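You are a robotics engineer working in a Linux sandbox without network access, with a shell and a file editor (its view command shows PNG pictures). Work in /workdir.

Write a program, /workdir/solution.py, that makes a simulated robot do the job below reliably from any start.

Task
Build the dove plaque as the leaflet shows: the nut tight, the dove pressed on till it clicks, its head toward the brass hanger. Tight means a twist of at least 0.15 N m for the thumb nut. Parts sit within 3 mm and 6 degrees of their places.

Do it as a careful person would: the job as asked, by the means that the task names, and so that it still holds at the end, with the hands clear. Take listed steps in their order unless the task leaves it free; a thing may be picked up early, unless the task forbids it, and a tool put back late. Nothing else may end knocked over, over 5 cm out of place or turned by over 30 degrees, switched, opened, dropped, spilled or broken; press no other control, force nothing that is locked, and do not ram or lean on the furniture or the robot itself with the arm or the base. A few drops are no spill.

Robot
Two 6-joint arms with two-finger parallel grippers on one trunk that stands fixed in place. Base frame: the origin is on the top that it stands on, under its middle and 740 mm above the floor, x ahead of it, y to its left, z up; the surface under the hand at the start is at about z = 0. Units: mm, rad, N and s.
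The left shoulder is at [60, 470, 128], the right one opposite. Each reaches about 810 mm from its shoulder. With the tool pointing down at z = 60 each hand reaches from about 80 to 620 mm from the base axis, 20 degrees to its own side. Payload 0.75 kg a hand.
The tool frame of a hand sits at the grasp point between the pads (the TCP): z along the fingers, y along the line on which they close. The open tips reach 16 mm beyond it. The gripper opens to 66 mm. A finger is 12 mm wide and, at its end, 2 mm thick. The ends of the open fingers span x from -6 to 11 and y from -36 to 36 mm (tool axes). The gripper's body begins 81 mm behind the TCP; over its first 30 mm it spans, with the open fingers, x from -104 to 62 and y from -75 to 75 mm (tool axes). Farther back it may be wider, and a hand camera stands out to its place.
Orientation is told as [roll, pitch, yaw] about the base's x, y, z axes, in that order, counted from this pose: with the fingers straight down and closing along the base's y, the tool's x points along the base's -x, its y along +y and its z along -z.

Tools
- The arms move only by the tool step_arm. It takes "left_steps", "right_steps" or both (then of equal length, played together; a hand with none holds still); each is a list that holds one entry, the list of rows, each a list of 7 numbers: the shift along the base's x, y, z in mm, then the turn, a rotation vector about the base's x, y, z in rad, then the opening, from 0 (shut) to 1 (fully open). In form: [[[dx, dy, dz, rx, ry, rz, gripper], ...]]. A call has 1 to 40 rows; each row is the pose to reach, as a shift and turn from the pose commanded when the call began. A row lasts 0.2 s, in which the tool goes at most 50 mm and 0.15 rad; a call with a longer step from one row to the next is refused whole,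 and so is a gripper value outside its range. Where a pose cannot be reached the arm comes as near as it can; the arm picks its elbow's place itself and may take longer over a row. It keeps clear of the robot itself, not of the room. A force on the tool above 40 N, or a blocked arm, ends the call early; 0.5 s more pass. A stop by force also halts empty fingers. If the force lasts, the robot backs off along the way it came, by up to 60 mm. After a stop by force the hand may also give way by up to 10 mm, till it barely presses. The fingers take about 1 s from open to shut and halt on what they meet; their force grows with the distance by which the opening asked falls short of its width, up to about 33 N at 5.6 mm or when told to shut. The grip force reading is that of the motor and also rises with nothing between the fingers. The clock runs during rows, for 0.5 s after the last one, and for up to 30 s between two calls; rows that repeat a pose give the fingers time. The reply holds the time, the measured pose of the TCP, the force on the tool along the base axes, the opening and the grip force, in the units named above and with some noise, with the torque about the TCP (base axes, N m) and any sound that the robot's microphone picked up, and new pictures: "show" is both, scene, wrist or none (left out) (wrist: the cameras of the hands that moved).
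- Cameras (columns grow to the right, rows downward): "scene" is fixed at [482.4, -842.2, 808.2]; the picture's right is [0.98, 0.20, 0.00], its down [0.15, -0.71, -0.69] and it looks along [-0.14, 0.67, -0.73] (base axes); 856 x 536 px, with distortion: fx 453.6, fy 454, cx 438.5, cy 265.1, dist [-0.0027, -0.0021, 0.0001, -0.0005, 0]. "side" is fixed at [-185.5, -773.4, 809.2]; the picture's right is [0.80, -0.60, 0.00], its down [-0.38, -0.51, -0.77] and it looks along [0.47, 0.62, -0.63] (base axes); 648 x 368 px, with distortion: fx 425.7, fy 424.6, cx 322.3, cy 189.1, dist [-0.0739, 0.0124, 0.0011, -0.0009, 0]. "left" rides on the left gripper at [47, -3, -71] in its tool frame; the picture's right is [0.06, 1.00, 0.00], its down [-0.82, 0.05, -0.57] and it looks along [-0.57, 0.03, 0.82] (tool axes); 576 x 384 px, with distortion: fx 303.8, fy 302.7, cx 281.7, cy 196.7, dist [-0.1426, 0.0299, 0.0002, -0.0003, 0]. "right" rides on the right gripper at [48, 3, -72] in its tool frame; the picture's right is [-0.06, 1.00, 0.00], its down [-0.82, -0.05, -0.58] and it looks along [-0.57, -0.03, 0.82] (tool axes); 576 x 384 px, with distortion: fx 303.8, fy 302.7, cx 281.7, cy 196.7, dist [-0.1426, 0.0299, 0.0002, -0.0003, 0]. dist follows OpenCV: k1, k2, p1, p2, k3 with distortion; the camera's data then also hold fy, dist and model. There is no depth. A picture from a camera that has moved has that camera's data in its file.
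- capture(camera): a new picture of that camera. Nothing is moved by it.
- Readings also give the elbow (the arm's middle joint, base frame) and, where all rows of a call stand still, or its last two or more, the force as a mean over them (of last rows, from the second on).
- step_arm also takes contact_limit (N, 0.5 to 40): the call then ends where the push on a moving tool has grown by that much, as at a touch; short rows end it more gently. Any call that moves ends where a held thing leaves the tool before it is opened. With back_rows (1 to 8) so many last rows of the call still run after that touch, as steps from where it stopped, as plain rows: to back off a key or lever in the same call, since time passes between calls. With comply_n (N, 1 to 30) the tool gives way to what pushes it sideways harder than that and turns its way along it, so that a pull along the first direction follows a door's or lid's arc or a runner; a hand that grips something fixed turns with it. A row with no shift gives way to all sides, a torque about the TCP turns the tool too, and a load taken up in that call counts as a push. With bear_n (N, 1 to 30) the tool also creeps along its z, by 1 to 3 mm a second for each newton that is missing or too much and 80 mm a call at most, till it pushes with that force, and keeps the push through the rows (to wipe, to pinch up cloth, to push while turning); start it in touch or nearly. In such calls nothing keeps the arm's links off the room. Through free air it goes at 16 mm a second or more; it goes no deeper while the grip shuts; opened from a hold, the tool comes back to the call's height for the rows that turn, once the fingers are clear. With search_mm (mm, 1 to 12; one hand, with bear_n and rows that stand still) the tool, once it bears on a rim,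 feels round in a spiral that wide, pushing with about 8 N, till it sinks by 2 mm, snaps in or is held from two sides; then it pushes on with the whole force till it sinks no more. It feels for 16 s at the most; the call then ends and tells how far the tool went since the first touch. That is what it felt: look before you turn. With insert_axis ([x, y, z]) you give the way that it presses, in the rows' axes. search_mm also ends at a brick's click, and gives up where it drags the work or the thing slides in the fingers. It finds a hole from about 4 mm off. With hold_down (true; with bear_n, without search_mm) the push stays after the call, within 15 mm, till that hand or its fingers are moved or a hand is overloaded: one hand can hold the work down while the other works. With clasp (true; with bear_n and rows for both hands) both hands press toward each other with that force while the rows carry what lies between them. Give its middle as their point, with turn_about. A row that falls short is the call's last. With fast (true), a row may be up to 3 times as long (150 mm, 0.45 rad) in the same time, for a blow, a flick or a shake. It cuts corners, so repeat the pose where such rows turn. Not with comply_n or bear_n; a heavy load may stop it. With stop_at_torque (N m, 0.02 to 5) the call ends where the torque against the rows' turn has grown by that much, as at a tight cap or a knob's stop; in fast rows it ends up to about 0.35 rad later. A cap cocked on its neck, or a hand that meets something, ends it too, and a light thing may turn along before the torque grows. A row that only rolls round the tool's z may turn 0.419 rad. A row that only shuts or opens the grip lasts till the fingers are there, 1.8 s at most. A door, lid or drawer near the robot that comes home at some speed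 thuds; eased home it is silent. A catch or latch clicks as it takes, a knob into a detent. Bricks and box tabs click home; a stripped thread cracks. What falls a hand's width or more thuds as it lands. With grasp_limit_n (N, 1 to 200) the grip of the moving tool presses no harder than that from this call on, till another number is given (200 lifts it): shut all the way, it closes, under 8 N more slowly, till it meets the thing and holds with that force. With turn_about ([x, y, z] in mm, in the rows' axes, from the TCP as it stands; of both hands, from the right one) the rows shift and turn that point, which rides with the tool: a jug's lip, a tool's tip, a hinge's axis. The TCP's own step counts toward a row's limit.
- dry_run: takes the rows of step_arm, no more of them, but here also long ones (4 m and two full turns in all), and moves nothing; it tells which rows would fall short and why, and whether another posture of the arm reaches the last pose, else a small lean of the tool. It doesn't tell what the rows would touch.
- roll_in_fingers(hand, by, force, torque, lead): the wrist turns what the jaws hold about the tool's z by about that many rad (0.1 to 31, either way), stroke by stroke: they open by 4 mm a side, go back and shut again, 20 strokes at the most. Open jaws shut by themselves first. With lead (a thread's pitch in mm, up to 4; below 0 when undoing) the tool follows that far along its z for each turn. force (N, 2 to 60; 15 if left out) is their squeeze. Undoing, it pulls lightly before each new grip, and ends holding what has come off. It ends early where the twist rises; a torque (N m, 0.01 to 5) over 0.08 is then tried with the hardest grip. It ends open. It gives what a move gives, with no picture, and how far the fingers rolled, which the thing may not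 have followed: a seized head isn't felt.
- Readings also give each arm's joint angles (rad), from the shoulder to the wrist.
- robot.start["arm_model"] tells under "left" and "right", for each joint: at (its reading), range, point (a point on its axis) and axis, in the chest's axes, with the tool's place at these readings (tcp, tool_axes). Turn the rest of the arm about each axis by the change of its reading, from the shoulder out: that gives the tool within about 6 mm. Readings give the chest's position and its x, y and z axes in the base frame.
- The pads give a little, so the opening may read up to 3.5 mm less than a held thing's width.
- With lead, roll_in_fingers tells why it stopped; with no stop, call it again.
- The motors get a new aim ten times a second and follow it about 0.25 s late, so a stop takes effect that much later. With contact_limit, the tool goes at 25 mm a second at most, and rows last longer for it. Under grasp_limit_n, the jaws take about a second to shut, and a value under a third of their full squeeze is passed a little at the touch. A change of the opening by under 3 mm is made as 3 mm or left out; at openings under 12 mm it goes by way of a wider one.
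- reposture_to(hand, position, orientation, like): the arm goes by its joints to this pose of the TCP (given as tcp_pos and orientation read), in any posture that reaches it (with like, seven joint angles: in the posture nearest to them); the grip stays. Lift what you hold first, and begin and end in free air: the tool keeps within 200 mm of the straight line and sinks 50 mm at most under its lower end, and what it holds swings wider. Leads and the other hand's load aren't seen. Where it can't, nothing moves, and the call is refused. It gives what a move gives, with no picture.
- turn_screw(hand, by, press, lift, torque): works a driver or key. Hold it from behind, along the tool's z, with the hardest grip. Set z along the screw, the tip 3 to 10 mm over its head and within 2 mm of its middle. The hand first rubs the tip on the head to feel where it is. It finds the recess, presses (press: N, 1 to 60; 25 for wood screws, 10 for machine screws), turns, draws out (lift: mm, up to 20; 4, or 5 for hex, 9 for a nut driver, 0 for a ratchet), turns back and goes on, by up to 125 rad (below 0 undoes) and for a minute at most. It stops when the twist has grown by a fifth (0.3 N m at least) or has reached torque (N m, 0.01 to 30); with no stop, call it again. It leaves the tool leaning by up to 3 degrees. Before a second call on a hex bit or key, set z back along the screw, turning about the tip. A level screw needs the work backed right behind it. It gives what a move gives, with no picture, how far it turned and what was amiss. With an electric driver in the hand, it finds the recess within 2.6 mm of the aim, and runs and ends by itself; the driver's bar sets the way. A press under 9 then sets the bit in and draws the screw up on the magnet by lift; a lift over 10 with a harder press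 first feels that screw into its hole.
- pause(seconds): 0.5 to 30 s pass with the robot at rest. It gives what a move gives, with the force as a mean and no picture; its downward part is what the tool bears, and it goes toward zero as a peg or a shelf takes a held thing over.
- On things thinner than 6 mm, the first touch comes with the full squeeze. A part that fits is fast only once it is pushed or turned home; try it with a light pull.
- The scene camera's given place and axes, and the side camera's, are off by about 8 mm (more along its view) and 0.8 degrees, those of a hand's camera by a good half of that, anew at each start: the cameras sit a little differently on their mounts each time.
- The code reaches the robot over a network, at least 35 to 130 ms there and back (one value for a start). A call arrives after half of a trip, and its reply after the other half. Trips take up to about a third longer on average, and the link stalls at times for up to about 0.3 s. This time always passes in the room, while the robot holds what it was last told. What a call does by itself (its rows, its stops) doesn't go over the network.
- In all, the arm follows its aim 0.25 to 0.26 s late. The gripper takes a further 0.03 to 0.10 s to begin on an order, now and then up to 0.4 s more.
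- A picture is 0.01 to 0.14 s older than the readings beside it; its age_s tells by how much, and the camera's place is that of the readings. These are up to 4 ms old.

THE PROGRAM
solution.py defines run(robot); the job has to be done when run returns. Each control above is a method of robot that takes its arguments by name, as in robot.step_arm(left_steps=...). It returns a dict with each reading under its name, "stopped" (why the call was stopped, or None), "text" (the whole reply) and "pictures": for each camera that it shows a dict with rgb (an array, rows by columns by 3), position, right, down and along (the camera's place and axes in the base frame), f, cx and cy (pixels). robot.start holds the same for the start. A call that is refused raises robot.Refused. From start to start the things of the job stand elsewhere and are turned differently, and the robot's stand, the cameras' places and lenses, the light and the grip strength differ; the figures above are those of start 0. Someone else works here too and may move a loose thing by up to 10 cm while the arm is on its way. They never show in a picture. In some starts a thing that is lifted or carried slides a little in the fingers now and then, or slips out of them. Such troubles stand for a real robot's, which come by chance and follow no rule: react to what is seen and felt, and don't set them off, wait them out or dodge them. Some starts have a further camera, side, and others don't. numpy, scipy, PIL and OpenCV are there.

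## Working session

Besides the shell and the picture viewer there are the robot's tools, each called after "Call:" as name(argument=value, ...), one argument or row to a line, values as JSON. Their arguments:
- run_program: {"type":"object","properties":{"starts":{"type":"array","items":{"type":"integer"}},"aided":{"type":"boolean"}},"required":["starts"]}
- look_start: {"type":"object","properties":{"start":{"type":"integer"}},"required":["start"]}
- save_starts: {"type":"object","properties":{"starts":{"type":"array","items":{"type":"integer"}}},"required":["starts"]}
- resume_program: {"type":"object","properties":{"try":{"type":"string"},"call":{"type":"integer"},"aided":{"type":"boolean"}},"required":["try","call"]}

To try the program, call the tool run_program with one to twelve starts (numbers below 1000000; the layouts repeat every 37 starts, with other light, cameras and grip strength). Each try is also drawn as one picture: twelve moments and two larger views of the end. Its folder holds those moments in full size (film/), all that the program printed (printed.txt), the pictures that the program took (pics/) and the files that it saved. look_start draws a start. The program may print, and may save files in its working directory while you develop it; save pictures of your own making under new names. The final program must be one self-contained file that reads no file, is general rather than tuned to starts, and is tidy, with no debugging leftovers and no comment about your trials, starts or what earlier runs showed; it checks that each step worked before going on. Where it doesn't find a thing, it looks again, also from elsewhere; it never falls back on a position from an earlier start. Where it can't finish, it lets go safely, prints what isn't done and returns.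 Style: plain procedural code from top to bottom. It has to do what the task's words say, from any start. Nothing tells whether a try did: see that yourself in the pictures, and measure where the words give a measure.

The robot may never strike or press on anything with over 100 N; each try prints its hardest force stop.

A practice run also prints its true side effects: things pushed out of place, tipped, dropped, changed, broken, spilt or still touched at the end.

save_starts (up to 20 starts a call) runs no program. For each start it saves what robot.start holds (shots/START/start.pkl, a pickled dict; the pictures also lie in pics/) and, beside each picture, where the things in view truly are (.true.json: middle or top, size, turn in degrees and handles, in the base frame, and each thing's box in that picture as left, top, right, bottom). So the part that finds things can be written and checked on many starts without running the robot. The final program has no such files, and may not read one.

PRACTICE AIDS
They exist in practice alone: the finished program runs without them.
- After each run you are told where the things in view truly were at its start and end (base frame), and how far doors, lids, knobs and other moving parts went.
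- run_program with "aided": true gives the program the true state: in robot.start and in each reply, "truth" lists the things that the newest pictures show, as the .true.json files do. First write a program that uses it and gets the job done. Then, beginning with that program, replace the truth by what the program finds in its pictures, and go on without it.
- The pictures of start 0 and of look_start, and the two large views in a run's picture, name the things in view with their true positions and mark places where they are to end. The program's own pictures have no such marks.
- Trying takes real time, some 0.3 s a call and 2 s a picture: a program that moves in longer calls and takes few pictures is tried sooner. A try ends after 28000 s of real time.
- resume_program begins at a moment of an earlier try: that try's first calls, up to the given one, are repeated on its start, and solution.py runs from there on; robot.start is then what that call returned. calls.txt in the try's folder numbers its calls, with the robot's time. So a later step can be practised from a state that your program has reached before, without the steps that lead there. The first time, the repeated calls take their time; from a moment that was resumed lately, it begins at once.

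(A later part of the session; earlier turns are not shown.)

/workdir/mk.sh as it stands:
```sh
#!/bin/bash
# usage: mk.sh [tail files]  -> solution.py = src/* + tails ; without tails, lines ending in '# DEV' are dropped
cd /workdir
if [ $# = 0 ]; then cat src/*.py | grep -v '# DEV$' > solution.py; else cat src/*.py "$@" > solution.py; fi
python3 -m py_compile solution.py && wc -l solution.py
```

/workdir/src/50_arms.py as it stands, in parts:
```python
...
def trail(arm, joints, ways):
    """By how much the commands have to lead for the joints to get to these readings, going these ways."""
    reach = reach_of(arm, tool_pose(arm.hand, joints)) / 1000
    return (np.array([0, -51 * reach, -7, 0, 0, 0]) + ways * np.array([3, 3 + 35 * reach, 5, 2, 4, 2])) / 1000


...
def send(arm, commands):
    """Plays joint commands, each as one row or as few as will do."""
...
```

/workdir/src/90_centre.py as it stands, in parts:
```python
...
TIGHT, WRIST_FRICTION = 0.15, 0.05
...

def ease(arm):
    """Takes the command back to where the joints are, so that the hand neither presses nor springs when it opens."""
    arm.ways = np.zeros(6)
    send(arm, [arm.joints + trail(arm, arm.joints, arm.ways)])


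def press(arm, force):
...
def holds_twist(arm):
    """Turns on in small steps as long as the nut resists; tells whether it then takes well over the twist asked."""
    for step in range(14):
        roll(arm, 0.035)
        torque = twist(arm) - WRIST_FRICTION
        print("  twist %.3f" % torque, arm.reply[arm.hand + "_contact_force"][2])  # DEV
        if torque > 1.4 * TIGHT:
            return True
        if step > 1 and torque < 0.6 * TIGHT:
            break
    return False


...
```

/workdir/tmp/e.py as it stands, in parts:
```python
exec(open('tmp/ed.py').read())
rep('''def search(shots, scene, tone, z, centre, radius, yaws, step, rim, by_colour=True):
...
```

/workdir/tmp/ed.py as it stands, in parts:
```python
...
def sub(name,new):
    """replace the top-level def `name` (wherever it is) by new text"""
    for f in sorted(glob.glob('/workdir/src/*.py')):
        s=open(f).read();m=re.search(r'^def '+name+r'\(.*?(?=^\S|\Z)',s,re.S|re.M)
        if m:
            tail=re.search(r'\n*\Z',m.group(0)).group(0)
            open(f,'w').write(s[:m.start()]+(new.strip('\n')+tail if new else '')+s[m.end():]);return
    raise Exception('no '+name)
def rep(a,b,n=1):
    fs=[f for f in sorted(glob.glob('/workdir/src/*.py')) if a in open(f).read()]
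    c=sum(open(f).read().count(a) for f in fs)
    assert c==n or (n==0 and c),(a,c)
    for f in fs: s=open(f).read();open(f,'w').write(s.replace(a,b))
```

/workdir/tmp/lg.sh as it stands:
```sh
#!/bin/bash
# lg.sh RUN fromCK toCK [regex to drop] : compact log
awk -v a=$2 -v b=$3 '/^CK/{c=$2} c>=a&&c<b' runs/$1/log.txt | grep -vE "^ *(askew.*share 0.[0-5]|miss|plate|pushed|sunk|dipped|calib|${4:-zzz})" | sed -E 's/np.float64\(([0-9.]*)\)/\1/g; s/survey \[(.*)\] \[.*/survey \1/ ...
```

```bash
cd /workdir && rm -rf old/src9 && cp -r src old/src9 && cat tmp/ed.py && python3 - <<'E'
exec(open('tmp/ed.py').read())
sub('ease','''def ease(arm):
    """Takes the command back to where the joints are, so that the hand neither presses nor springs when it opens."""
    arm.ways = np.zeros(6)
    rest = arm.joints + trail(arm, arm.joints, arm.ways)
    send(arm, list(np.linspace(arm.joints + arm.lead, rest, 6)[1:]) + [rest])
''')
E
grep -n -A7 "^def ease" src/*.py; grep -B7 "MISHAP the fingers did not shut" runs/043*/log.txt | cut -c10-200
```

```text
import re,glob
def sub(name,new):
    """replace the top-level def `name` (wherever it is) by new text"""
    for f in sorted(glob.glob('/workdir/src/*.py')):
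        s=open(f).read();m=re.search(r'^def '+name+r'\(.*?(?=^\S|\Z)',s,re.S|re.M)
        if m:
            tail=re.search(r'\n*\Z',m.group(0)).group(0)
            open(f,'w').write(s[:m.start()]+(new.strip('\n')+tail if new else '')+s[m.end():]);return
    raise Exception('no '+name)
def rep(a,b,n=1):
    fs=[f for f in sorted(glob.glob('/workdir/src/*.py')) if a in open(f).read()]
    c=sum(open(f).read().count(a) for f in fs)
    assert c==n or (n==0 and c),(a,c)
    for f in fs: s=open(f).read();open(f,'w').write(s.replace(a,b))
src/90_centre.py:98:def ease(arm):
src/90_centre.py-99-    """Takes the command back to where the joints are, so that the hand neither presses nor springs when it opens."""
src/90_centre.py-100-    arm.ways = np.zeros(6)
src/90_centre.py-101-    rest = arm.joints + trail(arm, arm.joints, arm.ways)
src/90_centre.py-102-    send(arm, list(np.linspace(arm.joints + arm.lead, rest, 6)[1:]) + [rest])
src/90_centre.py-103-
src/90_centre.py-104-
src/90_centre.py-105-def press(arm, force):
start100/log.txt-  plate 181 share 0.82 n 770 [-2.05  1.6   0.1   0.63  1.11  2.86]
start100/log.txt-  hanger 181 [0.94 0.   0.   0.   0.   0.  ]
start100/log.txt-take dove left [218.16 260.76   0.46  -0.    -0.    -0.13] [ 6.    0.    0.   -0.   -0.   -3.14] call 936
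start100/log.txt-  see dove 182 share 0.91 n 176 [ 1.79 -0.71  0.05 -0.07 -1.38  1.51]
start100/log.txt-  fingers [np.float64(19.0), np.float64(19.0)]
start100/log.txt-  down [-0.16 -0.83 -0.94] reach 262 4.0
start100/log.txt-  gap 0.0 [-0.16 -0.84 -1.14]
start100/log.txt:MISHAP the fingers did not shut on the dove call 943

start96/log.txt-  askew long ray 35 share 0.15 n 57 tilt 0.05 toned 0.30 [281.17   7.7    4.54] TRUE long  z 6.0 tilt 0 r 197.7
start96/log.txt-CK 79 0 t 190.3
start96/log.txt-take short ray right [ 261.21 -153.6     0.08   -0.     -0.      0.17] [0. 0. 0. 0. 0. 0.] call 79
start96/log.txt-  see short ray 38 share 0.96 n 96 [-0.57 -1.66 -0.1  -0.13  0.72  0.33]
start96/log.txt-  fingers [np.float64(16.0), np.float64(16.0)]
start96/log.txt-  down [ 1.25  0.73 -0.14] reach 399 4.6
start96/log.txt-  gap 0.0 [ 1.07  0.42 -1.48]
start96/log.txt:MISHAP the fingers did not shut on the short ray call 86

start97/log.txt-  SLOT 11 96 4 share 0.93 n 325 [-0.03  0.35 -0.06  0.12  8.83 10.02] TRUE long  z 15.0 tilt 0 r 87.9
start97/log.txt-CK 412 6 t 827.6
start97/log.txt-take short ray left [ 99.39 146.73   0.     0.     0.     2.36] [0. 0. 0. 0. 0. 0.] call 412
start97/log.txt-  see short ray 100 share 0.94 n 97 [ 0.31  0.03  0.69  0.06 -0.81  6.39]
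start97/log.txt-  fingers [np.float64(16.0), np.float64(16.0)]
start97/log.txt-  down [-0.54 -0.7  -0.49] reach 298 2.8
start97/log.txt-  gap 0.0 [-0.64 -0.5  -0.98]
start97/log.txt:MISHAP the fingers did not shut on the short ray call 418

start98/log.txt-  aside long ray [136.58 214.68   0.     0.     0.     1.24]
start98/log.txt-CK 72 0 t 150.4
start98/log.txt-take long ray left [103.57  55.8   -0.31  -0.     0.     0.55] [0. 0. 0. 0. 0. 0.] call 74
start98/log.txt-  see long ray 31 share 0.97 n 121 [ 1.27  0.17  0.19 -0.   -0.32 -5.48]
start98/log.txt-  fingers [np.float64(17.5), np.float64(17.5)]
start98/log.txt-  down [ 0.78 -0.63  0.65] reach 397 2.9
start98/log.txt-  gap 0.0 [ 0.41  0.7  -0.52]
start98/log.txt:MISHAP the fingers did not shut on the long ray call 81

start99/log.txt-  SLOT 7 43 2 share 0.89 n 221 [-0.09 -0.39  0.02 -0.24 73.28 -6.82] TRUE long  z 15.0 tilt 0 r 87.6
start99/log.txt-CK 158 2 t 299.4
start99/log.txt-take long ray left [203.57 202.47   0.2    0.    -0.     1.16] [0. 0. 0. 0. 0. 0.] call 158
start99/log.txt-  see long ray 45 share 1.00 n 125 [-0.17  0.69  0.17 -0.01 -0.59 -2.58]
start99/log.txt-  fingers [np.float64(17.5), np.float64(17.5)]
start99/log.txt-  down [ 1.23  0.46 -0.37] reach 275 4.9
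start99/log.txt-  gap 0.0 [ 1.33  0.75 -0.57]
start99/log.txt:MISHAP the fingers did not shut on the long ray call 168
```

```bash
cd /workdir && for d in runs/043*; do echo -n "${d:14}: "; grep -E "^  (twist|tips)|ON BOLT nut" $d/log.txt | awk '{ if ($1=="twist") printf "%s ", $2; else if ($1=="tips") printf "|%s| ", $2; }'; echo; done; grep -B12 "cannot be put" runs/043*/log.txt | cut -c10-170
```

```text
100: |45.8| |45.4| |45.4| |41.2| |43.6| |41.9| 0.025 0.029 0.038 |40.2| -0.033 -0.056 -0.022 |41.1| 0.216 |43.8| 
102: 
103: |48.8| |46.1| |43.6| |43.3| |46.0| |42.5| -0.029 0.036 0.007 |41.6| 0.017 0.019 -0.009 |40.8| 0.256 |44.2| 
105: |46.3| |45.2| |46.4| |45.4| |43.3| |41.9| -0.014 -0.025 -0.026 |42.5| 0.046 -0.029 -0.023 |40.6| 0.186 0.148 0.118 0.110 0.032 |41.5| 0.301 |43.5| 
106: |47.2| |45.3| |46.3| |44.7| |44.8| |43.4| 0.044 0.050 0.040 |40.2| 0.078 0.088 0.108 0.109 0.117 0.117 0.125 0.115 0.125 0.125 0.156 0.150 0.177 0.183 |39.3| 0.123 0.200 0.298 |41.1| 
138: 
82: |45.2| |45.6| |45.5| |45.6| |44.3| |43.0| |40.4| 0.010 0.016 0.009 |40.8| 0.228 |43.2| 
94: |47.6| |46.5| |45.4| |45.0| |44.0| |42.1| -0.031 0.031 -0.018 |42.2| -0.002 -0.025 -0.081 |43.6| 0.177 0.184 0.193 0.181 0.213 |44.2| 
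96: |42.1| |43.2| |43.3| |41.0| |39.7| |39.6| |37.4| 0.017 0.012 0.019 |40.0| 0.151 0.134 0.118 0.096 0.072 |38.3| 0.271 |36.5| 0.298 |41.2| 
97: |46.6| |46.8| |46.6| |42.8| |45.1| |41.8| 0.026 0.003 -0.003 |41.6| -0.006 -0.019 -0.001 |41.5| 0.097 0.131 0.127 0.196 0.278 |41.3| 
98: |47.6| |44.5| |46.8| |43.4| |41.6| |41.2| 0.041 0.034 0.030 |39.4| 0.028 0.040 0.033 |42.2| 0.272 |43.3| 
99: |50.0| |45.4| |44.7| |43.5| |44.4| |44.3| 0.036 0.034 0.050 |42.8| 0.040 0.057 0.026 |41.7| 0.158 0.137 0.104 0.072 |40.6| 0.239 |42.2| 
start97/log.txt-  plate 45 share 0.95 n 349 [-0.3  -0.52  0.11  4.6   5.97 -3.12]
start97/log.txt-  plate 46 share 0.94 n 788 [ 0.24  0.51  0.13  3.04 -2.09 -0.61]
start97/log.txt-  SLOT 5 45 2 share 0.82 n 204 [ 0.32 -0.22 -0.03  0.33 72.43  7.89] TRUE long  z 15.0 tilt 0 r 88.1
start97/log.txt-CK 171 2 t 346.4
start97/log.txt-take long ray left [449.57 300.14   0.12   0.    -0.    -0.28] [0. 0. 0. 0. 0. 0.] call 171
start97/log.txt-  see long ray 47 share 1.00 n 125 [-1.61  0.54  1.11  0.01 -2.64  3.13]
start97/log.txt-  fingers [np.float64(17.5), np.float64(17.5)]
start97/log.txt-  down [-0.17 -1.06  0.18] reach 473 4.7
start97/log.txt-  gap 18.5 [-0.47 -1.16 -1.12]
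start97/log.txt- slot 3 reach 425
start97/log.txt-  plate 48 share 0.97 n 260 [-0.28 -0.28  0.19  2.79 -0.01  1.72]
start97/log.txt-  held 48 share 0.48 0.99 n 85 [  0.74  -0.12  -5.96   0.09 242.71  11.94] 18.0
start97/log.txt:MISHAP the long ray cannot be put in as it is held call 180

start97/log.txt-  plate 70 share 0.96 n 297 [-0.26 -0.1  -0.01 -1.24  3.39  1.1 ]
start97/log.txt-  plate 71 share 0.99 n 573 [ 0.08  0.21 -0.34  1.15 -1.64 -2.17]
start97/log.txt-  SLOT 1 70 2 share 0.92 n 220 [  0.14  -0.24  -0.03   0.3    0.42 -10.21] TRUE long  z 15.0 tilt 0 r 87.9
start97/log.txt-CK 291 5 t 586.0
start97/log.txt-take long ray left [344.99 175.35   0.25   0.    -0.    -0.57] [0. 0. 0. 0. 0. 0.] call 291
start97/log.txt-  see long ray 72 share 0.98 n 121 [-1.22 -0.01  0.68  0.09 -1.49  5.59]
start97/log.txt-  fingers [np.float64(17.5), np.float64(17.5)]
start97/log.txt-  down [-0.35 -0.65  0.72] reach 457 3.6
start97/log.txt-  gap 18.2 [-0.84 -0.14 -1.18]
start97/log.txt- slot 11 reach 569
start97/log.txt-  plate 73 share 0.92 n 216 [-0.18  0.51  0.21  0.91  0.4   0.37]
start97/log.txt-  held 73 share 0.86 0.86 n 76 [  5.04  -0.15  -0.09   1.14 196.22   1.04] 17.3
start97/log.txt:MISHAP the long ray cannot be put in as it is held call 303

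start98/log.txt-  SLOT 8 161 4 share 0.95 n 461 [-0.06  0.31 -0.18  0.    6.6   1.43] TRUE short z 15.0 tilt 0 r 72.4
start98/log.txt-  SLOT 9 161 4 share 0.82 n 353 [-0.15  0.77 -0.07 -0.07  2.73 11.08] TRUE long  z 15.0 tilt 0 r 87.4
start98/log.txt-  SLOT 10 161 4 share 0.97 n 478 [-0.59  0.43  0.03  0.61  6.26  4.38] TRUE short z 15.0 tilt 0 r 71.3
start98/log.txt-  SLOT 11 161 4 share 0.92 n 327 [-0.8  -0.4   0.04  0.05 -6.44 -4.8 ] TRUE long  z 15.0 tilt 0 r 86.9
start98/log.txt-CK 685 12 t 1277.5
start98/log.txt-take disc right [ 218.34 -510.31    0.09   -0.      0.     -0.02] [ 0.23 -1.15  0.    0.    0.    0.39] call 686
start98/log.txt-  see disc 165 share 0.93 n 242 [ -0.15  -0.54  -0.14   0.29  -1.2  -28.17]
start98/log.txt-  fingers [np.float64(28.0), np.float64(28.0)]
start98/log.txt-  down [-2.52  0.95 -0.63] reach 166 6.4
start98/log.txt-  gap 36.2 [-2.72  1.66 -1.42]
start98/log.txt-  plate 166 share 0.96 n 182 [-0.54  0.15 -0.51 -2.09 -0.16 10.5 ]
start98/log.txt-  held 166 share 0.35 0.61 n 117 [   0.28   -0.85    0.74  -45.64 -223.54  -11.51] 36.2
start98/log.txt:MISHAP the disc cannot be put on as it is held call 698
```

```bash
cd /workdir && python3 - <<'E'
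exec(open('tmp/ed.py').read())
rep("torque > 1.4 * TIGHT","torque > 1.6 * TIGHT")
E
./mk.sh dev/log.py; cat tmp/su.sh; df -h /workdir | tail -1; du -sh runs
```

```text
2149 solution.py
#!/bin/bash
# su.sh RUN : mishaps per start
for d in runs/$1_start*; do echo "== ${d#runs/}: $(grep -E '^(MISHAP|Stopped|CRASH|The plaque|While)' $d/log.txt | sed -E 's/MISHAP (the |a )?//; s/stopped in row [0-9]+ \((left|right) hand\): //; s/\(the readings.*one//; s/; the commanded.*one//; s/ call /@/; s/ does not lie flat in its slot/ notflat/; s/ lies otherwise than was thought/ otherwise/; s/(left|right) arm was stopped: the//; s/ on the tool passed its limit at//; s/Not done.*//; s/ ray//' | tr '\n' ';')"; done
/dev/vda        252G  9.8G   72G  13% /
8.2G	runs
```

Call:
run_program(
  starts=[102,138,34,35,36,111,112,113,114,115,116,117],
  aided=true,
)

```text
start 102: the program ran to its end; ended at 1530 s after 807 calls; force stops 0; side effects: none; picture: runs/045_start102/film.png
truly, at the start (base frame, mm): back plate middle [472.0, -29.0, 31.0], turned 85.0 degrees; long ray middle [338.0, 178.0, 6.0], turned -26.0 degrees; long ray middle [243.0, 162.0, 6.0], turned -85.0 degrees; long ray middle [153.0, 231.0, 6.0], turned -113.0 degrees; long ray middle [494.0, 162.0, 6.0], turned -163.0 degrees; long ray middle [581.0, 300.0, 6.0], turned -63.0 degrees; long ray middle [356.0, 302.0, 6.0], turned 29.0 degrees; short ray middle [251.0, -230.0, 6.0], turned 89.0 degrees; short ray middle [315.0, -406.0, 6.0], turned 2.0 degrees; short ray middle [202.0, -284.0, 6.0], turned 116.0 degrees; short ray middle [585.0, -371.0, 6.0], turned 2.0 degrees; short ray middle [346.0, -316.0, 6.0], turned 25.0 degrees; short ray middle [408.0, -209.0, 6.0], turned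 -131.0 degrees; clamp disc middle [459.0, -436.0, 9.0], turned 86.0 degrees; thumb nut middle [609.0, -537.0, 6.0], turned 47.0 degrees; wooden dove middle [523.0, 459.0, 9.0], turned 80.0 degrees
truly, at the end (base frame, mm): back plate middle [184.0, -2.0, 31.0], turned 82.0 degrees; long ray middle [194.0, -91.0, 15.0], turned -98.0 degrees; long ray middle [219.0, 82.0, 15.0], turned 81.0 degrees; long ray middle [137.0, 49.0, 15.0], turned 142.0 degrees; long ray middle [125.0, -38.0, 15.0], turned -158.0 degrees; long ray middle [275.0, -58.0, 15.0], turned -38.0 degrees; long ray middle [287.0, 28.0, 15.0], turned 22.0 degrees; short ray middle [162.0, -61.0, 15.0], turned -128.0 degrees; short ray middle [179.0, 62.0, 15.0], turned 112.0 degrees; short ray middle [233.0, -71.0, 15.0], turned -68.0 degrees; short ray middle [135.0, 5.0, 15.0], turned 172.0 degrees; short ray middle [277.0, -15.0, 15.0], turned -7.0 degrees; short ray middle [250.0, 52.0, 15.0], turned 53.0 degrees; clamp disc middle [206.0, -5.0, 30.0], turned 156.0 degrees; thumb nut middle [206.0, -5.0, 44.0], turned 105.0 degrees; wooden dove middle [208.0, -5.0, 62.0], turned 81.0 degrees

start 138: the program ran to its end; ended at 2502 s after 1421 calls; force stops 0; side effects: none; picture: runs/045_start138/film.png
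truly, at the start (base frame, mm): back plate middle [236.0, -13.0, 31.0], turned -102.0 degrees; long ray middle [48.0, 105.0, 6.0], turned -145.0 degrees; long ray middle [80.0, 329.0, 6.0], turned -26.0 degrees; long ray middle [235.0, 318.0, 6.0], turned 1.0 degrees; long ray middle [369.0, 138.0, 6.0], turned -150.0 degrees; long ray middle [401.0, 325.0, 6.0], turned -36.0 degrees; long ray middle [281.0, 254.0, 6.0], turned 177.0 degrees; short ray middle [340.0, -177.0, 6.0], turned -18.0 degrees; short ray middle [-44.0, -158.0, 6.0], turned -52.0 degrees; short ray middle [325.0, -451.0, 6.0], turned 83.0 degrees; short ray middle [252.0, -186.0, 6.0], turned 105.0 degrees; short ray middle [33.0, -346.0, 6.0], turned -11.0 degrees; short ray middle [472.0, -285.0, 6.0], turned 2.0 degrees; clamp disc middle [209.0, -371.0, 9.0], turned 97.0 degrees; thumb nut middle [160.0, -248.0, 6.0], turned -113.0 degrees; wooden dove middle [446.0, 464.0, 9.0], turned 23.0 degrees
truly, at the end (base frame, mm): back plate middle [230.0, -14.0, 31.0], turned -103.0 degrees; long ray middle [145.0, 52.0, 15.0], turned 136.0 degrees; long ray middle [189.0, -94.0, 15.0], turned -103.0 degrees; long ray middle [273.0, -68.0, 15.0], turned -42.0 degrees; long ray middle [125.0, -33.0, 15.0], turned -163.0 degrees; long ray middle [292.0, 17.0, 15.0], turned 17.0 degrees; long ray middle [229.0, 76.0, 15.0], turned 76.0 degrees; short ray middle [278.0, -24.0, 15.0], turned -12.0 degrees; short ray middle [159.0, -60.0, 15.0], turned -134.0 degrees; short ray middle [188.0, 60.0, 15.0], turned 107.0 degrees; short ray middle [139.0, 8.0, 15.0], turned 167.0 degrees; short ray middle [32.0, -355.0, 6.0], turned -6.0 degrees; short ray middle [229.0, -77.0, 15.0], turned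 -73.0 degrees; clamp disc middle [209.0, -371.0, 9.0], turned 97.0 degrees; thumb nut middle [160.0, -248.0, 6.0], turned -113.0 degrees; wooden dove middle [446.0, 464.0, 9.0], turned 23.0 degrees

start 34: the program ran to its end; ended at 1760 s after 930 calls; force stops 0; side effects: none; picture: runs/045_start34/film.png
truly, at the start (base frame, mm): back plate middle [351.0, -120.0, 31.0], turned 86.0 degrees; long ray middle [217.0, 73.0, 6.0], turned -61.0 degrees; long ray middle [282.0, 190.0, 6.0], turned -7.0 degrees; long ray middle [399.0, 63.0, 6.0], turned 176.0 degrees; long ray middle [417.0, 183.0, 6.0], turned 77.0 degrees; long ray middle [285.0, 305.0, 6.0], turned -150.0 degrees; long ray middle [544.0, 110.0, 6.0], turned -62.0 degrees; short ray middle [235.0, -360.0, 6.0], turned -131.0 degrees; short ray middle [296.0, -619.0, 6.0], turned -38.0 degrees; short ray middle [27.0, -274.0, 6.0], turned 177.0 degrees; short ray middle [502.0, -86.0, 6.0], turned -101.0 degrees; short ray middle [158.0, -190.0, 6.0], turned -64.0 degrees; short ray middle [376.0, -331.0, 6.0], turned -138.0 degrees; clamp disc middle [358.0, -465.0, 9.0], turned -73.0 degrees; thumb nut middle [199.0, -49.0, 6.0], turned 24.0 degrees; wooden dove middle [505.0, 345.0, 9.0], turned -171.0 degrees
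truly, at the end (base frame, mm): back plate middle [196.0, 8.0, 31.0], turned 81.0 degrees; long ray middle [300.0, 36.0, 15.0], turned 20.0 degrees; long ray middle [150.0, 60.0, 15.0], turned 141.0 degrees; long ray middle [137.0, -27.0, 15.0], turned -158.0 degrees; long ray middle [286.0, -49.0, 15.0], turned -38.0 degrees; long ray middle [231.0, 91.0, 15.0], turned 81.0 degrees; long ray middle [204.0, -81.0, 15.0], turned -99.0 degrees; short ray middle [147.0, 16.0, 15.0], turned 171.0 degrees; short ray middle [264.0, 61.0, 15.0], turned 51.0 degrees; short ray middle [173.0, -50.0, 15.0], turned -129.0 degrees; short ray middle [244.0, -62.0, 15.0], turned -69.0 degrees; short ray middle [289.0, -6.0, 15.0], turned -8.0 degrees; short ray middle [192.0, 72.0, 15.0], turned 111.0 degrees; clamp disc middle [217.0, 6.0, 30.0], turned 4.0 degrees; thumb nut middle [218.0, 5.0, 44.0], turned -4.0 degrees; wooden dove middle [220.0, 5.0, 62.0], turned 81.0 degrees

start 35: the program ran to its end; ended at 1629 s after 854 calls; force stops 0; side effects: none; picture: runs/045_start35/film.png
truly, at the start (base frame, mm): back plate middle [377.0, -27.0, 31.0], turned -90.0 degrees; long ray middle [244.0, 123.0, 6.0], turned 9.0 degrees; long ray middle [280.0, 364.0, 6.0], turned 3.0 degrees; long ray middle [215.0, 29.0, 6.0], turned -84.0 degrees; long ray middle [358.0, 300.0, 6.0], turned 6.0 degrees; long ray middle [429.0, 199.0, 6.0], turned 166.0 degrees; long ray middle [404.0, 124.0, 6.0], turned -9.0 degrees; short ray middle [438.0, -167.0, 6.0], turned 175.0 degrees; short ray middle [204.0, -328.0, 6.0], turned -39.0 degrees; short ray middle [288.0, -368.0, 6.0], turned -88.0 degrees; short ray middle [204.0, -105.0, 6.0], turned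 -52.0 degrees; short ray middle [445.0, -228.0, 6.0], turned 7.0 degrees; short ray middle [302.0, -179.0, 6.0], turned -177.0 degrees; clamp disc middle [469.0, -373.0, 9.0], turned -116.0 degrees; thumb nut middle [246.0, -264.0, 6.0], turned 180.0 degrees; wooden dove middle [438.0, 411.0, 9.0], turned -63.0 degrees
truly, at the end (base frame, mm): back plate middle [242.0, -12.0, 31.0], turned -100.0 degrees; long ray middle [153.0, 48.0, 15.0], turned 140.0 degrees; long ray middle [236.0, 78.0, 15.0], turned 80.0 degrees; long ray middle [206.0, -95.0, 15.0], turned -99.0 degrees; long ray middle [287.0, -65.0, 15.0], turned -40.0 degrees; long ray middle [138.0, -39.0, 15.0], turned -159.0 degrees; long ray middle [302.0, 21.0, 15.0], turned 19.0 degrees; short ray middle [291.0, -20.0, 15.0], turned -9.0 degrees; short ray middle [150.0, 4.0, 15.0], turned 170.0 degrees; short ray middle [174.0, -63.0, 15.0], turned -130.0 degrees; short ray middle [245.0, -76.0, 15.0], turned -70.0 degrees; short ray middle [266.0, 46.0, 15.0], turned 50.0 degrees; short ray middle [196.0, 59.0, 15.0], turned 110.0 degrees; clamp disc middle [220.0, -8.0, 30.0], turned -70.0 degrees; thumb nut middle [220.0, -8.0, 44.0], turned -174.0 degrees; wooden dove middle [218.0, -8.0, 62.0], turned -100.0 degrees

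start 36: the program ran to its end; ended at 1600 s after 801 calls; force stops 0; side effects: none; picture: runs/045_start36/film.png
truly, at the start (base frame, mm): back plate middle [386.0, -152.0, 31.0], turned -93.0 degrees; long ray middle [446.0, 121.0, 6.0], turned 12.0 degrees; long ray middle [230.0, 12.0, 6.0], turned -4.0 degrees; long ray middle [465.0, 260.0, 6.0], turned -3.0 degrees; long ray middle [481.0, 55.0, 6.0], turned -11.0 degrees; long ray middle [414.0, -19.0, 6.0], turned 174.0 degrees; long ray middle [191.0, 240.0, 6.0], turned -4.0 degrees; short ray middle [139.0, -299.0, 6.0], turned 178.0 degrees; short ray middle [220.0, -320.0, 6.0], turned -64.0 degrees; short ray middle [259.0, -478.0, 6.0], turned 60.0 degrees; short ray middle [371.0, -500.0, 6.0], turned 16.0 degrees; short ray middle [233.0, -592.0, 6.0], turned 29.0 degrees; short ray middle [329.0, -340.0, 6.0], turned 95.0 degrees; clamp disc middle [426.0, -609.0, 9.0], turned -13.0 degrees; thumb nut middle [495.0, -350.0, 6.0], turned -60.0 degrees; wooden dove middle [398.0, 388.0, 9.0], turned -41.0 degrees
truly, at the end (base frame, mm): back plate middle [237.0, -10.0, 31.0], turned -99.0 degrees; long ray middle [230.0, 80.0, 15.0], turned 81.0 degrees; long ray middle [298.0, 24.0, 15.0], turned 20.0 degrees; long ray middle [148.0, 49.0, 15.0], turned 141.0 degrees; long ray middle [285.0, -62.0, 15.0], turned -38.0 degrees; long ray middle [134.0, -37.0, 15.0], turned -159.0 degrees; long ray middle [201.0, -92.0, 15.0], turned -100.0 degrees; short ray middle [145.0, 6.0, 15.0], turned 170.0 degrees; short ray middle [190.0, 61.0, 15.0], turned 111.0 degrees; short ray middle [171.0, -62.0, 15.0], turned -129.0 degrees; short ray middle [286.0, -17.0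, 15.0], turned -9.0 degrees; short ray middle [241.0, -74.0, 15.0], turned -69.0 degrees; short ray middle [261.0, 49.0, 15.0], turned 51.0 degrees; clamp disc middle [215.0, -6.0, 30.0], turned 85.0 degrees; thumb nut middle [216.0, -6.0, 44.0], turned -34.0 degrees; wooden dove middle [213.0, -6.0, 62.0], turned -99.0 degrees

start 111: the program ran to its end; ended at 2683 s after 1371 calls; force stops 0; side effects: none; picture: runs/045_start111/film.png
truly, at the start (base frame, mm): back plate middle [394.0, 15.0, 31.0], turned -100.0 degrees; long ray middle [169.0, 149.0, 6.0], turned -10.0 degrees; long ray middle [513.0, 484.0, 6.0], turned 20.0 degrees; long ray middle [170.0, 253.0, 6.0], turned -124.0 degrees; long ray middle [392.0, 180.0, 6.0], turned -164.0 degrees; long ray middle [365.0, 297.0, 6.0], turned 161.0 degrees; long ray middle [502.0, 340.0, 6.0], turned -115.0 degrees; short ray middle [336.0, -285.0, 6.0], turned -13.0 degrees; short ray middle [290.0, -160.0, 6.0], turned -61.0 degrees; short ray middle [195.0, -183.0, 6.0], turned -179.0 degrees; short ray middle [301.0, -358.0, 6.0], turned 112.0 degrees; short ray middle [542.0, -207.0, 6.0], turned -98.0 degrees; short ray middle [193.0, -372.0, 6.0], turned -4.0 degrees; clamp disc middle [362.0, -502.0, 9.0], turned -45.0 degrees; thumb nut middle [378.0, -224.0, 6.0], turned -165.0 degrees; wooden dove middle [346.0, 426.0, 9.0], turned -44.0 degrees
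truly, at the end (base frame, mm): back plate middle [235.0, -9.0, 31.0], turned -98.0 degrees; long ray middle [282.0, -59.0, 15.0], turned -38.0 degrees; long ray middle [132.0, -38.0, 15.0], turned -159.0 degrees; long ray middle [295.0, 26.0, 15.0], turned 20.0 degrees; long ray middle [227.0, 81.0, 15.0], turned 81.0 degrees; long ray middle [200.0, -92.0, 15.0], turned -99.0 degrees; long ray middle [145.0, 49.0, 15.0], turned 141.0 degrees; short ray middle [240.0, -73.0, 15.0], turned -68.0 degrees; short ray middle [142.0, 5.0, 15.0], turned 172.0 degrees; short ray middle [188.0, 61.0, 15.0], turned 111.0 degrees; short ray middle [169.0, -61.0, 15.0], turned -129.0 degrees; short ray middle [258.0, 51.0, 15.0], turned 51.0 degrees; short ray middle [284.0, -16.0, 15.0], turned -8.0 degrees; clamp disc middle [213.0, -6.0, 30.0], turned 26.0 degrees; thumb nut middle [213.0, -5.0, 44.0], turned -170.0 degrees; wooden dove middle [211.0, -5.0, 62.0], turned -99.0 degrees

start 112: the program ran to its end; ended at 1610 s after 797 calls; force stops 0; side effects: none; picture: runs/045_start112/film.png
truly, at the start (base frame, mm): back plate middle [412.0, -43.0, 31.0], turned -80.0 degrees; long ray middle [234.0, 1.0, 6.0], turned 116.0 degrees; long ray middle [183.0, 351.0, 6.0], turned 171.0 degrees; long ray middle [238.0, 162.0, 6.0], turned 179.0 degrees; long ray middle [406.0, 108.0, 6.0], turned 8.0 degrees; long ray middle [405.0, 198.0, 6.0], turned -151.0 degrees; long ray middle [434.0, 286.0, 6.0], turned 18.0 degrees; short ray middle [327.0, -261.0, 6.0], turned -59.0 degrees; short ray middle [423.0, -315.0, 6.0], turned 83.0 degrees; short ray middle [425.0, -229.0, 6.0], turned 173.0 degrees; short ray middle [549.0, -257.0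, 6.0], turned 54.0 degrees; short ray middle [212.0, -209.0, 6.0], turned 157.0 degrees; short ray middle [262.0, -418.0, 6.0], turned -140.0 degrees; clamp disc middle [557.0, -398.0, 9.0], turned -139.0 degrees; thumb nut middle [592.0, -516.0, 6.0], turned 97.0 degrees; wooden dove middle [407.0, 432.0, 9.0], turned -116.0 degrees
truly, at the end (base frame, mm): back plate middle [239.0, -9.0, 31.0], turned -102.0 degrees; long ray middle [199.0, -91.0, 15.0], turned -102.0 degrees; long ray middle [134.0, -31.0, 15.0], turned -163.0 degrees; long ray middle [300.0, 22.0, 15.0], turned 18.0 degrees; long ray middle [236.0, 80.0, 15.0], turned 78.0 degrees; long ray middle [282.0, -64.0, 15.0], turned -42.0 degrees; long ray middle [152.0, 54.0, 15.0], turned 138.0 degrees; short ray middle [287.0, -19.0, 15.0], turned -11.0 degrees; short ray middle [195.0, 63.0, 15.0], turned 108.0 degrees; short ray middle [240.0, -73.0, 15.0], turned -72.0 degrees; short ray middle [169.0, -57.0, 15.0], turned -132.0 degrees; short ray middle [266.0, 49.0, 15.0], turned 48.0 degrees; short ray middle [147.0, 10.0, 15.0], turned 168.0 degrees; clamp disc middle [218.0, -5.0, 30.0], turned -89.0 degrees; thumb nut middle [217.0, -5.0, 44.0], turned 149.0 degrees; wooden dove middle [215.0, -4.0, 62.0], turned -104.0 degrees

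start 113: the program ran to its end; ended at 1683 s after 881 calls; force stops 0; side effects: none; picture: runs/045_start113/film.png
truly, at the start (base frame, mm): back plate middle [348.0, -37.0, 31.0], turned -77.0 degrees; long ray middle [113.0, 28.0, 6.0], turned 133.0 degrees; long ray middle [195.0, 230.0, 6.0], turned -79.0 degrees; long ray middle [270.0, 400.0, 6.0], turned 151.0 degrees; long ray middle [299.0, 147.0, 6.0], turned -175.0 degrees; long ray middle [339.0, 221.0, 6.0], turned 18.0 degrees; long ray middle [372.0, 300.0, 6.0], turned 23.0 degrees; short ray middle [182.0, -69.0, 6.0], turned 146.0 degrees; short ray middle [338.0, -470.0, 6.0], turned -83.0 degrees; short ray middle [372.0, -216.0, 6.0], turned 18.0 degrees; short ray middle [301.0, -384.0, 6.0], turned 142.0 degrees; short ray middle [515.0, -163.0, 6.0], turned 126.0 degrees; short ray middle [493.0, -262.0, 6.0], turned -177.0 degrees; clamp disc middle [466.0, -459.0, 9.0], turned -103.0 degrees; thumb nut middle [274.0, -220.0, 6.0], turned -33.0 degrees; wooden dove middle [54.0, 299.0, 9.0], turned -126.0 degrees
truly, at the end (base frame, mm): back plate middle [240.0, 0.0, 31.0], turned -100.0 degrees; long ray middle [137.0, -27.0, 15.0], turned -160.0 degrees; long ray middle [151.0, 59.0, 15.0], turned 141.0 degrees; long ray middle [204.0, -82.0, 15.0], turned -100.0 degrees; long ray middle [300.0, 34.0, 15.0], turned 20.0 degrees; long ray middle [235.0, 90.0, 15.0], turned 79.0 degrees; long ray middle [286.0, -52.0, 15.0], turned -40.0 degrees; short ray middle [173.0, -51.0, 15.0], turned -130.0 degrees; short ray middle [244.0, -64.0, 15.0], turned -70.0 degrees; short ray middle [289.0, -9.0, 15.0], turned -10.0 degrees; short ray middle [194.0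, 71.0, 15.0], turned 109.0 degrees; short ray middle [148.0, 16.0, 15.0], turned 169.0 degrees; short ray middle [264.0, 58.0, 15.0], turned 50.0 degrees; clamp disc middle [219.0, 4.0, 30.0], turned -39.0 degrees; thumb nut middle [219.0, 4.0, 44.0], turned -29.0 degrees; wooden dove middle [216.0, 4.0, 62.0], turned -100.0 degrees

start 114: the program ran to its end; ended at 2144 s after 1119 calls; force stops 0; side effects: none; picture: runs/045_start114/film.png
truly, at the start (base frame, mm): back plate middle [371.0, -60.0, 31.0], turned -76.0 degrees; long ray middle [346.0, 133.0, 6.0], turned 5.0 degrees; long ray middle [126.0, 149.0, 6.0], turned -27.0 degrees; long ray middle [431.0, 95.0, 6.0], turned -164.0 degrees; long ray middle [163.0, -53.0, 6.0], turned -107.0 degrees; long ray middle [353.0, 192.0, 6.0], turned 10.0 degrees; long ray middle [300.0, 282.0, 6.0], turned -1.0 degrees; short ray middle [210.0, -216.0, 6.0], turned -58.0 degrees; short ray middle [421.0, -196.0, 6.0], turned 2.0 degrees; short ray middle [354.0, -498.0, 6.0], turned 137.0 degrees; short ray middle [181.0, -421.0, 6.0], turned -94.0 degrees; short ray middle [282.0, -341.0, 6.0], turned -15.0 degrees; short ray middle [379.0, -336.0, 6.0], turned 83.0 degrees; clamp disc middle [661.0, -425.0, 9.0], turned 24.0 degrees; thumb nut middle [448.0, -448.0, 6.0], turned 8.0 degrees; wooden dove middle [103.0, 303.0, 9.0], turned -149.0 degrees
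truly, at the end (base frame, mm): back plate middle [249.0, 5.0, 31.0], turned -93.0 degrees; long ray middle [232.0, 94.0, 15.0], turned 87.0 degrees; long ray middle [301.0, -41.0, 15.0], turned -33.0 degrees; long ray middle [223.0, -81.0, 15.0], turned -92.0 degrees; long ray middle [305.0, 46.0, 15.0], turned 27.0 degrees; long ray middle [154.0, 54.0, 15.0], turned 147.0 degrees; long ray middle [149.0, -33.0, 15.0], turned -153.0 degrees; short ray middle [188.0, -54.0, 15.0], turned -123.0 degrees; short ray middle [260.0, -57.0, 15.0], turned -63.0 degrees; short ray middle [194.0, 70.0, 15.0], turned 117.0 degrees; short ray middle [266.0, 67.0, 15.0], turned 57.0 degrees; short ray middle [299.0, 3.0, 15.0], turned -2.0 degrees; short ray middle [156.0, 10.0, 15.0], turned 178.0 degrees; clamp disc middle [227.0, 6.0, 30.0], turned 103.0 degrees; thumb nut middle [227.0, 7.0, 44.0], turned 67.0 degrees; wooden dove middle [225.0, 7.0, 62.0], turned -94.0 degrees

start 115: the program ran to its end; ended at 1750 s after 884 calls; force stops 0; side effects: none; picture: runs/045_start115/film.png
truly, at the start (base frame, mm): back plate middle [389.0, -55.0, 31.0], turned -100.0 degrees; long ray middle [308.0, 365.0, 6.0], turned -38.0 degrees; long ray middle [244.0, 132.0, 6.0], turned -46.0 degrees; long ray middle [147.0, 231.0, 6.0], turned -65.0 degrees; long ray middle [630.0, 184.0, 6.0], turned -100.0 degrees; long ray middle [419.0, 178.0, 6.0], turned -30.0 degrees; long ray middle [466.0, 268.0, 6.0], turned -30.0 degrees; short ray middle [247.0, -256.0, 6.0], turned -69.0 degrees; short ray middle [176.0, -61.0, 6.0], turned -17.0 degrees; short ray middle [121.0, -255.0, 6.0], turned -22.0 degrees; short ray middle [383.0, -255.0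, 6.0], turned 123.0 degrees; short ray middle [464.0, -436.0, 6.0], turned -91.0 degrees; short ray middle [307.0, -172.0, 6.0], turned 171.0 degrees; clamp disc middle [366.0, -404.0, 9.0], turned -168.0 degrees; thumb nut middle [454.0, -295.0, 6.0], turned -161.0 degrees; wooden dove middle [495.0, 380.0, 9.0], turned -98.0 degrees
truly, at the end (base frame, mm): back plate middle [248.0, 3.0, 31.0], turned -102.0 degrees; long ray middle [143.0, -19.0, 15.0], turned -163.0 degrees; long ray middle [209.0, -78.0, 15.0], turned -102.0 degrees; long ray middle [246.0, 93.0, 15.0], turned 77.0 degrees; long ray middle [310.0, 34.0, 15.0], turned 17.0 degrees; long ray middle [162.0, 66.0, 15.0], turned 138.0 degrees; long ray middle [292.0, -51.0, 15.0], turned -42.0 degrees; short ray middle [205.0, 76.0, 15.0], turned 108.0 degrees; short ray middle [297.0, -8.0, 15.0], turned -12.0 degrees; short ray middle [179.0, -46.0, 15.0], turned -132.0 degrees; short ray middle [275.0, 60.0, 15.0], turned 47.0 degrees; short ray middle [249.0, -61.0, 15.0], turned -72.0 degrees; short ray middle [157.0, 22.0, 15.0], turned 168.0 degrees; clamp disc middle [227.0, 8.0, 30.0], turned -119.0 degrees; thumb nut middle [227.0, 7.0, 44.0], turned -127.0 degrees; wooden dove middle [224.0, 8.0, 62.0], turned -102.0 degrees

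start 116: the program ran to its end; ended at 1759 s after 905 calls; force stops 0; side effects: none; picture: runs/045_start116/film.png
truly, at the start (base frame, mm): back plate middle [279.0, 46.0, 31.0], turned -124.0 degrees; long ray middle [351.0, 505.0, 6.0], turned -14.0 degrees; long ray middle [195.0, 298.0, 6.0], turned 178.0 degrees; long ray middle [304.0, 389.0, 6.0], turned -42.0 degrees; long ray middle [421.0, 161.0, 6.0], turned -33.0 degrees; long ray middle [309.0, 210.0, 6.0], turned 0.0 degrees; long ray middle [359.0, 278.0, 6.0], turned -35.0 degrees; short ray middle [95.0, 101.0, 6.0], turned -45.0 degrees; short ray middle [246.0, -108.0, 6.0], turned -12.0 degrees; short ray middle [184.0, -184.0, 6.0], turned 25.0 degrees; short ray middle [84.0, -45.0, 6.0], turned 104.0 degrees; short ray middle [43.0, -214.0, 6.0], turned -29.0 degrees; short ray middle [162.0, -255.0, 6.0], turned -24.0 degrees; clamp disc middle [-53.0, -299.0, 9.0], turned 115.0 degrees; thumb nut middle [162.0, -61.0, 6.0], turned 105.0 degrees; wooden dove middle [664.0, 364.0, 9.0], turned -81.0 degrees
truly, at the end (base frame, mm): back plate middle [237.0, -10.0, 31.0], turned -103.0 degrees; long ray middle [300.0, 20.0, 15.0], turned 17.0 degrees; long ray middle [280.0, -65.0, 15.0], turned -43.0 degrees; long ray middle [153.0, 56.0, 15.0], turned 136.0 degrees; long ray middle [132.0, -30.0, 15.0], turned -164.0 degrees; long ray middle [196.0, -90.0, 15.0], turned -103.0 degrees; long ray middle [237.0, 80.0, 15.0], turned 76.0 degrees; short ray middle [146.0, 11.0, 15.0], turned 167.0 degrees; short ray middle [287.0, -22.0, 15.0], turned -15.0 degrees; short ray middle [237.0, -74.0, 15.0], turned -73.0 degrees; short ray middle [266.0,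 47.0, 15.0], turned 46.0 degrees; short ray middle [167.0, -57.0, 15.0], turned -133.0 degrees; short ray middle [196.0, 64.0, 15.0], turned 106.0 degrees; clamp disc middle [216.0, -5.0, 30.0], turned 52.0 degrees; thumb nut middle [216.0, -5.0, 44.0], turned 68.0 degrees; wooden dove middle [214.0, -4.0, 62.0], turned -104.0 degrees

start 117: the program ran to its end; ended at 1652 s after 873 calls; force stops 0; side effects: none; picture: runs/045_start117/film.png
truly, at the start (base frame, mm): back plate middle [387.0, -11.0, 31.0], turned 73.0 degrees; long ray middle [472.0, 206.0, 6.0], turned -94.0 degrees; long ray middle [272.0, 163.0, 6.0], turned 16.0 degrees; long ray middle [322.0, 366.0, 6.0], turned -166.0 degrees; long ray middle [318.0, 242.0, 6.0], turned -171.0 degrees; long ray middle [418.0, 194.0, 6.0], turned 100.0 degrees; long ray middle [549.0, 234.0, 6.0], turned 104.0 degrees; short ray middle [582.0, -349.0, 6.0], turned -87.0 degrees; short ray middle [237.0, -461.0, 6.0], turned -36.0 degrees; short ray middle [196.0, -253.0, 6.0], turned 68.0 degrees; short ray middle [332.0, -385.0, 6.0], turned -52.0 degrees; short ray middle [396.0, -202.0, 6.0], turned 62.0 degrees; short ray middle [460.0, -299.0, 6.0], turned 14.0 degrees; clamp disc middle [567.0, -535.0, 9.0], turned -142.0 degrees; thumb nut middle [189.0, -116.0, 6.0], turned 170.0 degrees; wooden dove middle [502.0, 426.0, 9.0], turned 70.0 degrees
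truly, at the end (base frame, mm): back plate middle [199.0, 5.0, 31.0], turned 78.0 degrees; long ray middle [155.0, 59.0, 15.0], turned 138.0 degrees; long ray middle [303.0, 27.0, 15.0], turned 17.0 degrees; long ray middle [202.0, -85.0, 15.0], turned -102.0 degrees; long ray middle [137.0, -27.0, 15.0], turned -161.0 degrees; long ray middle [238.0, 86.0, 15.0], turned 78.0 degrees; long ray middle [286.0, -58.0, 15.0], turned -42.0 degrees; short ray middle [150.0, 16.0, 15.0], turned 168.0 degrees; short ray middle [269.0, 54.0, 15.0], turned 48.0 degrees; short ray middle [198.0, 68.0, 15.0], turned 108.0 degrees; short ray middle [243.0, -68.0, 15.0], turned -72.0 degrees; short ray middle [172.0, -52.0, 15.0], turned -132.0 degrees; short ray middle [290.0, -14.0, 15.0], turned -12.0 degrees; clamp disc middle [220.0, 0.0, 30.0], turned -70.0 degrees; thumb nut middle [220.0, 1.0, 44.0], turned 123.0 degrees; wooden dove middle [222.0, 0.0, 62.0], turned 78.0 degrees
```

```bash
cd /workdir; tmp/su.sh 045; grep -n "^CK" runs/045_start138/log.txt | awk '{printf "%s/%s ", $2,$3}'
```

```text
== 045_start102: long notflat@242;The plaque is built.;
== 045_start111: fingers did not shut on the long@109;long notflat@232;long notflat@350;long did not go into its slot@483;long notflat@566;short is missing@809;short is missing@931;The plaque is built.;
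== 045_start112: long notflat@294;The plaque is built.;
== 045_start113: fingers did not shut on the long@83;long cannot be put in as it is held@330;long notflat@382;The plaque is built.;
== 045_start114: long notflat@178;long cannot be put in as it is held@276;long notflat@325;long notflat@445;short cannot be put in as it is held@625;short cannot be reached@729;The plaque is built.;
== 045_start115: long notflat@138;long notflat@222;long cannot be put in as it is held@359;long otherwise@415;The plaque is built.;
== 045_start116: long notflat@329;long notflat@386;The plaque is built.;
== 045_start117: long notflat@147;long notflat@225;The plaque is built.;
== 045_start138: long notflat@129;long notflat@381;long notflat@441;short cannot be reached@678;short cannot be reached@753;short cannot be reached@829;short cannot be reached@898;short cannot be reached@973;short cannot be reached@1049;short cannot be reached@1125;short cannot be reached@1200;short cannot be reached@1269;short cannot be reached@1345;short cannot be reached@1420;Stopped, because the short cannot be reached. ;
== 045_start34: long notflat@168;long notflat@332;long notflat@420;The plaque is built.;
== 045_start35: long notflat@247;fingers did not shut on the short@427;The plaque is built.;
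== 045_start36: fingers did not shut on the long@246;The plaque is built.;
0/0 76/0 101/1 129/1 146/1 155/0 172/0 199/1 214/1 252/2 282/3 308/4 323/4 354/5 381/5 399/5 408/5 441/5 456/5 465/5 497/6 506/6 537/7 570/8 595/9 620/10 648/11 678/11 714/11 723/11 753/11 789/11 798/11 829/11 858/11 867/11 898/11 934/11 943/11 973/11 1009/11 1018/11 1049/11 1085/11 1094/11 1125/11 1161/11 1170/11 1200/11 1229/11 1238/11 1269/11 1305/11 1314/11 1345/11 1381/11 1390/11 
```

```bash
cd /workdir && tmp/lg.sh 045_start138 648 723 'SLOT|plate'; cat tmp/cl.py; python3 tmp/cl.py runs/045_start138 672 680 | cut -c1-330; grep -n -B3 -A3 "short ray cannot be reached" runs/045_start114/log.txt | cut -c1-200
```

```text
CK 648 11 t 1281
MISHAP the short cannot be reached call 678
CK 678 11 t 1309
survey nut.96 disc.95 dove.91] [478 34 0. 0. 0. -0.14
 askew short 166 0.85 n 289 tilt 0.04 toned 0.94 [36 -348 5.91] TRUE short z 6.0 tilt 0 r 380
 askew short 167 0.85 n 289 tilt 0.04 toned 0.94 [36 -348 5.9] TRUE short z 6.0 tilt 0 r 380
 askew short 168 0.85 n 289 tilt 0.04 toned 0.94 [36 -348 5.91] TRUE short z 6.0 tilt 0 r 380
CK 714 11 t 1368
exec(open('/workdir/tmp/devlib.py').read())
# cl.py RUN a b : calls
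C=calls(sys.argv[1])
for i in range(int(sys.argv[2]),min(len(C),int(sys.argv[3])+1)):
    n,kw,r=C[i];h=kw.get('hand') or kw.get('camera') or [k[:-6] for k in kw if k.endswith('_steps')][0]
    if h+'_tcp_pos' not in r: print(i,n,h);continue
    f=lambda v,d=0:' '.join(f'{x:.{d}f}' for x in v)
    print(i,n[:4],h[0],len(kw.get(h+'_steps',[[]])[0]),'t%.0f'%r['clock'],'p',f(r[h+'_tcp_pos'],1),'| q',f(read_joints(r,h),2),'| F',f(r[h+'_contact_force']),'| M',f(r[h+'_moment'],2),'| g',r[h+'_finger_gap'],(r['stopped'] or '')[:60])
672 dry_run right
673 dry_run right
674 dry_run right
675 step r 22 t1290 p 21.1 -279.9 82.6 | q 1.74 0.25 2.06 0.03 1.77 -0.00 | F -0 -1 5 | M -0.38 0.01 -0.05 | g 4.0 
676 step r 12 t1293 p 29.6 -337.1 41.3 | q 1.74 0.23 2.31 0.04 1.54 -0.00 | F -2 10 -4 | M -0.22 -0.02 0.01 | g 4.0 
677 step r 40 t1301 p 28.9 -335.7 27.6 | q 1.74 0.26 2.31 0.04 1.48 0.00 | F 0 4 10 | M -0.19 -0.07 0.09 | g 4.0 
678 step r 39 t1310 p 16.4 -272.5 23.2 | q 1.75 0.41 2.06 0.04 1.59 0.01 | F 2 -16 8 | M 1.14 0.10 -0.10 | g 4.0 
679 step r 17 t1314 p 227.7 -351.7 171.2 | q 0.58 -0.47 2.21 0.04 1.44 -0.01 | F 8 6 5 | M -0.16 0.40 0.05 | g 4.0 
680 step l 22 t1319 p 321.0 399.5 311.7 | q -0.29 -0.88 2.27 0.04 0.75 2.89 | F 5 -3 6 | M 0.18 0.38 0.05 | g 65.7 
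573-  plate 153 share 0.92 n 340 [ 0.23  0.35 -0.6   3.42 -2.15  0.06]
574-  SLOT 0 152 2 share 0.99 n 229 [  0.08   0.78  -0.01   0.02 -13.92   5.4 ] TRUE short z 15.0 tilt 0 r 71.8
575-CK 699 11 t 1408.3
576:MISHAP the short ray cannot be reached call 729
577-CK 729 11 t 1436.7
578-  plate 163 share 0.85 n 423 [-1.92 -1.2   0.51 -1.16 -0.89  1.98]
579-survey [('nut', 0.94), ('disc', 0.94), ('dove', 0.86), ('shor', 0.81)] [518.52  54.46   0.     0.     0.     0.21] []
```

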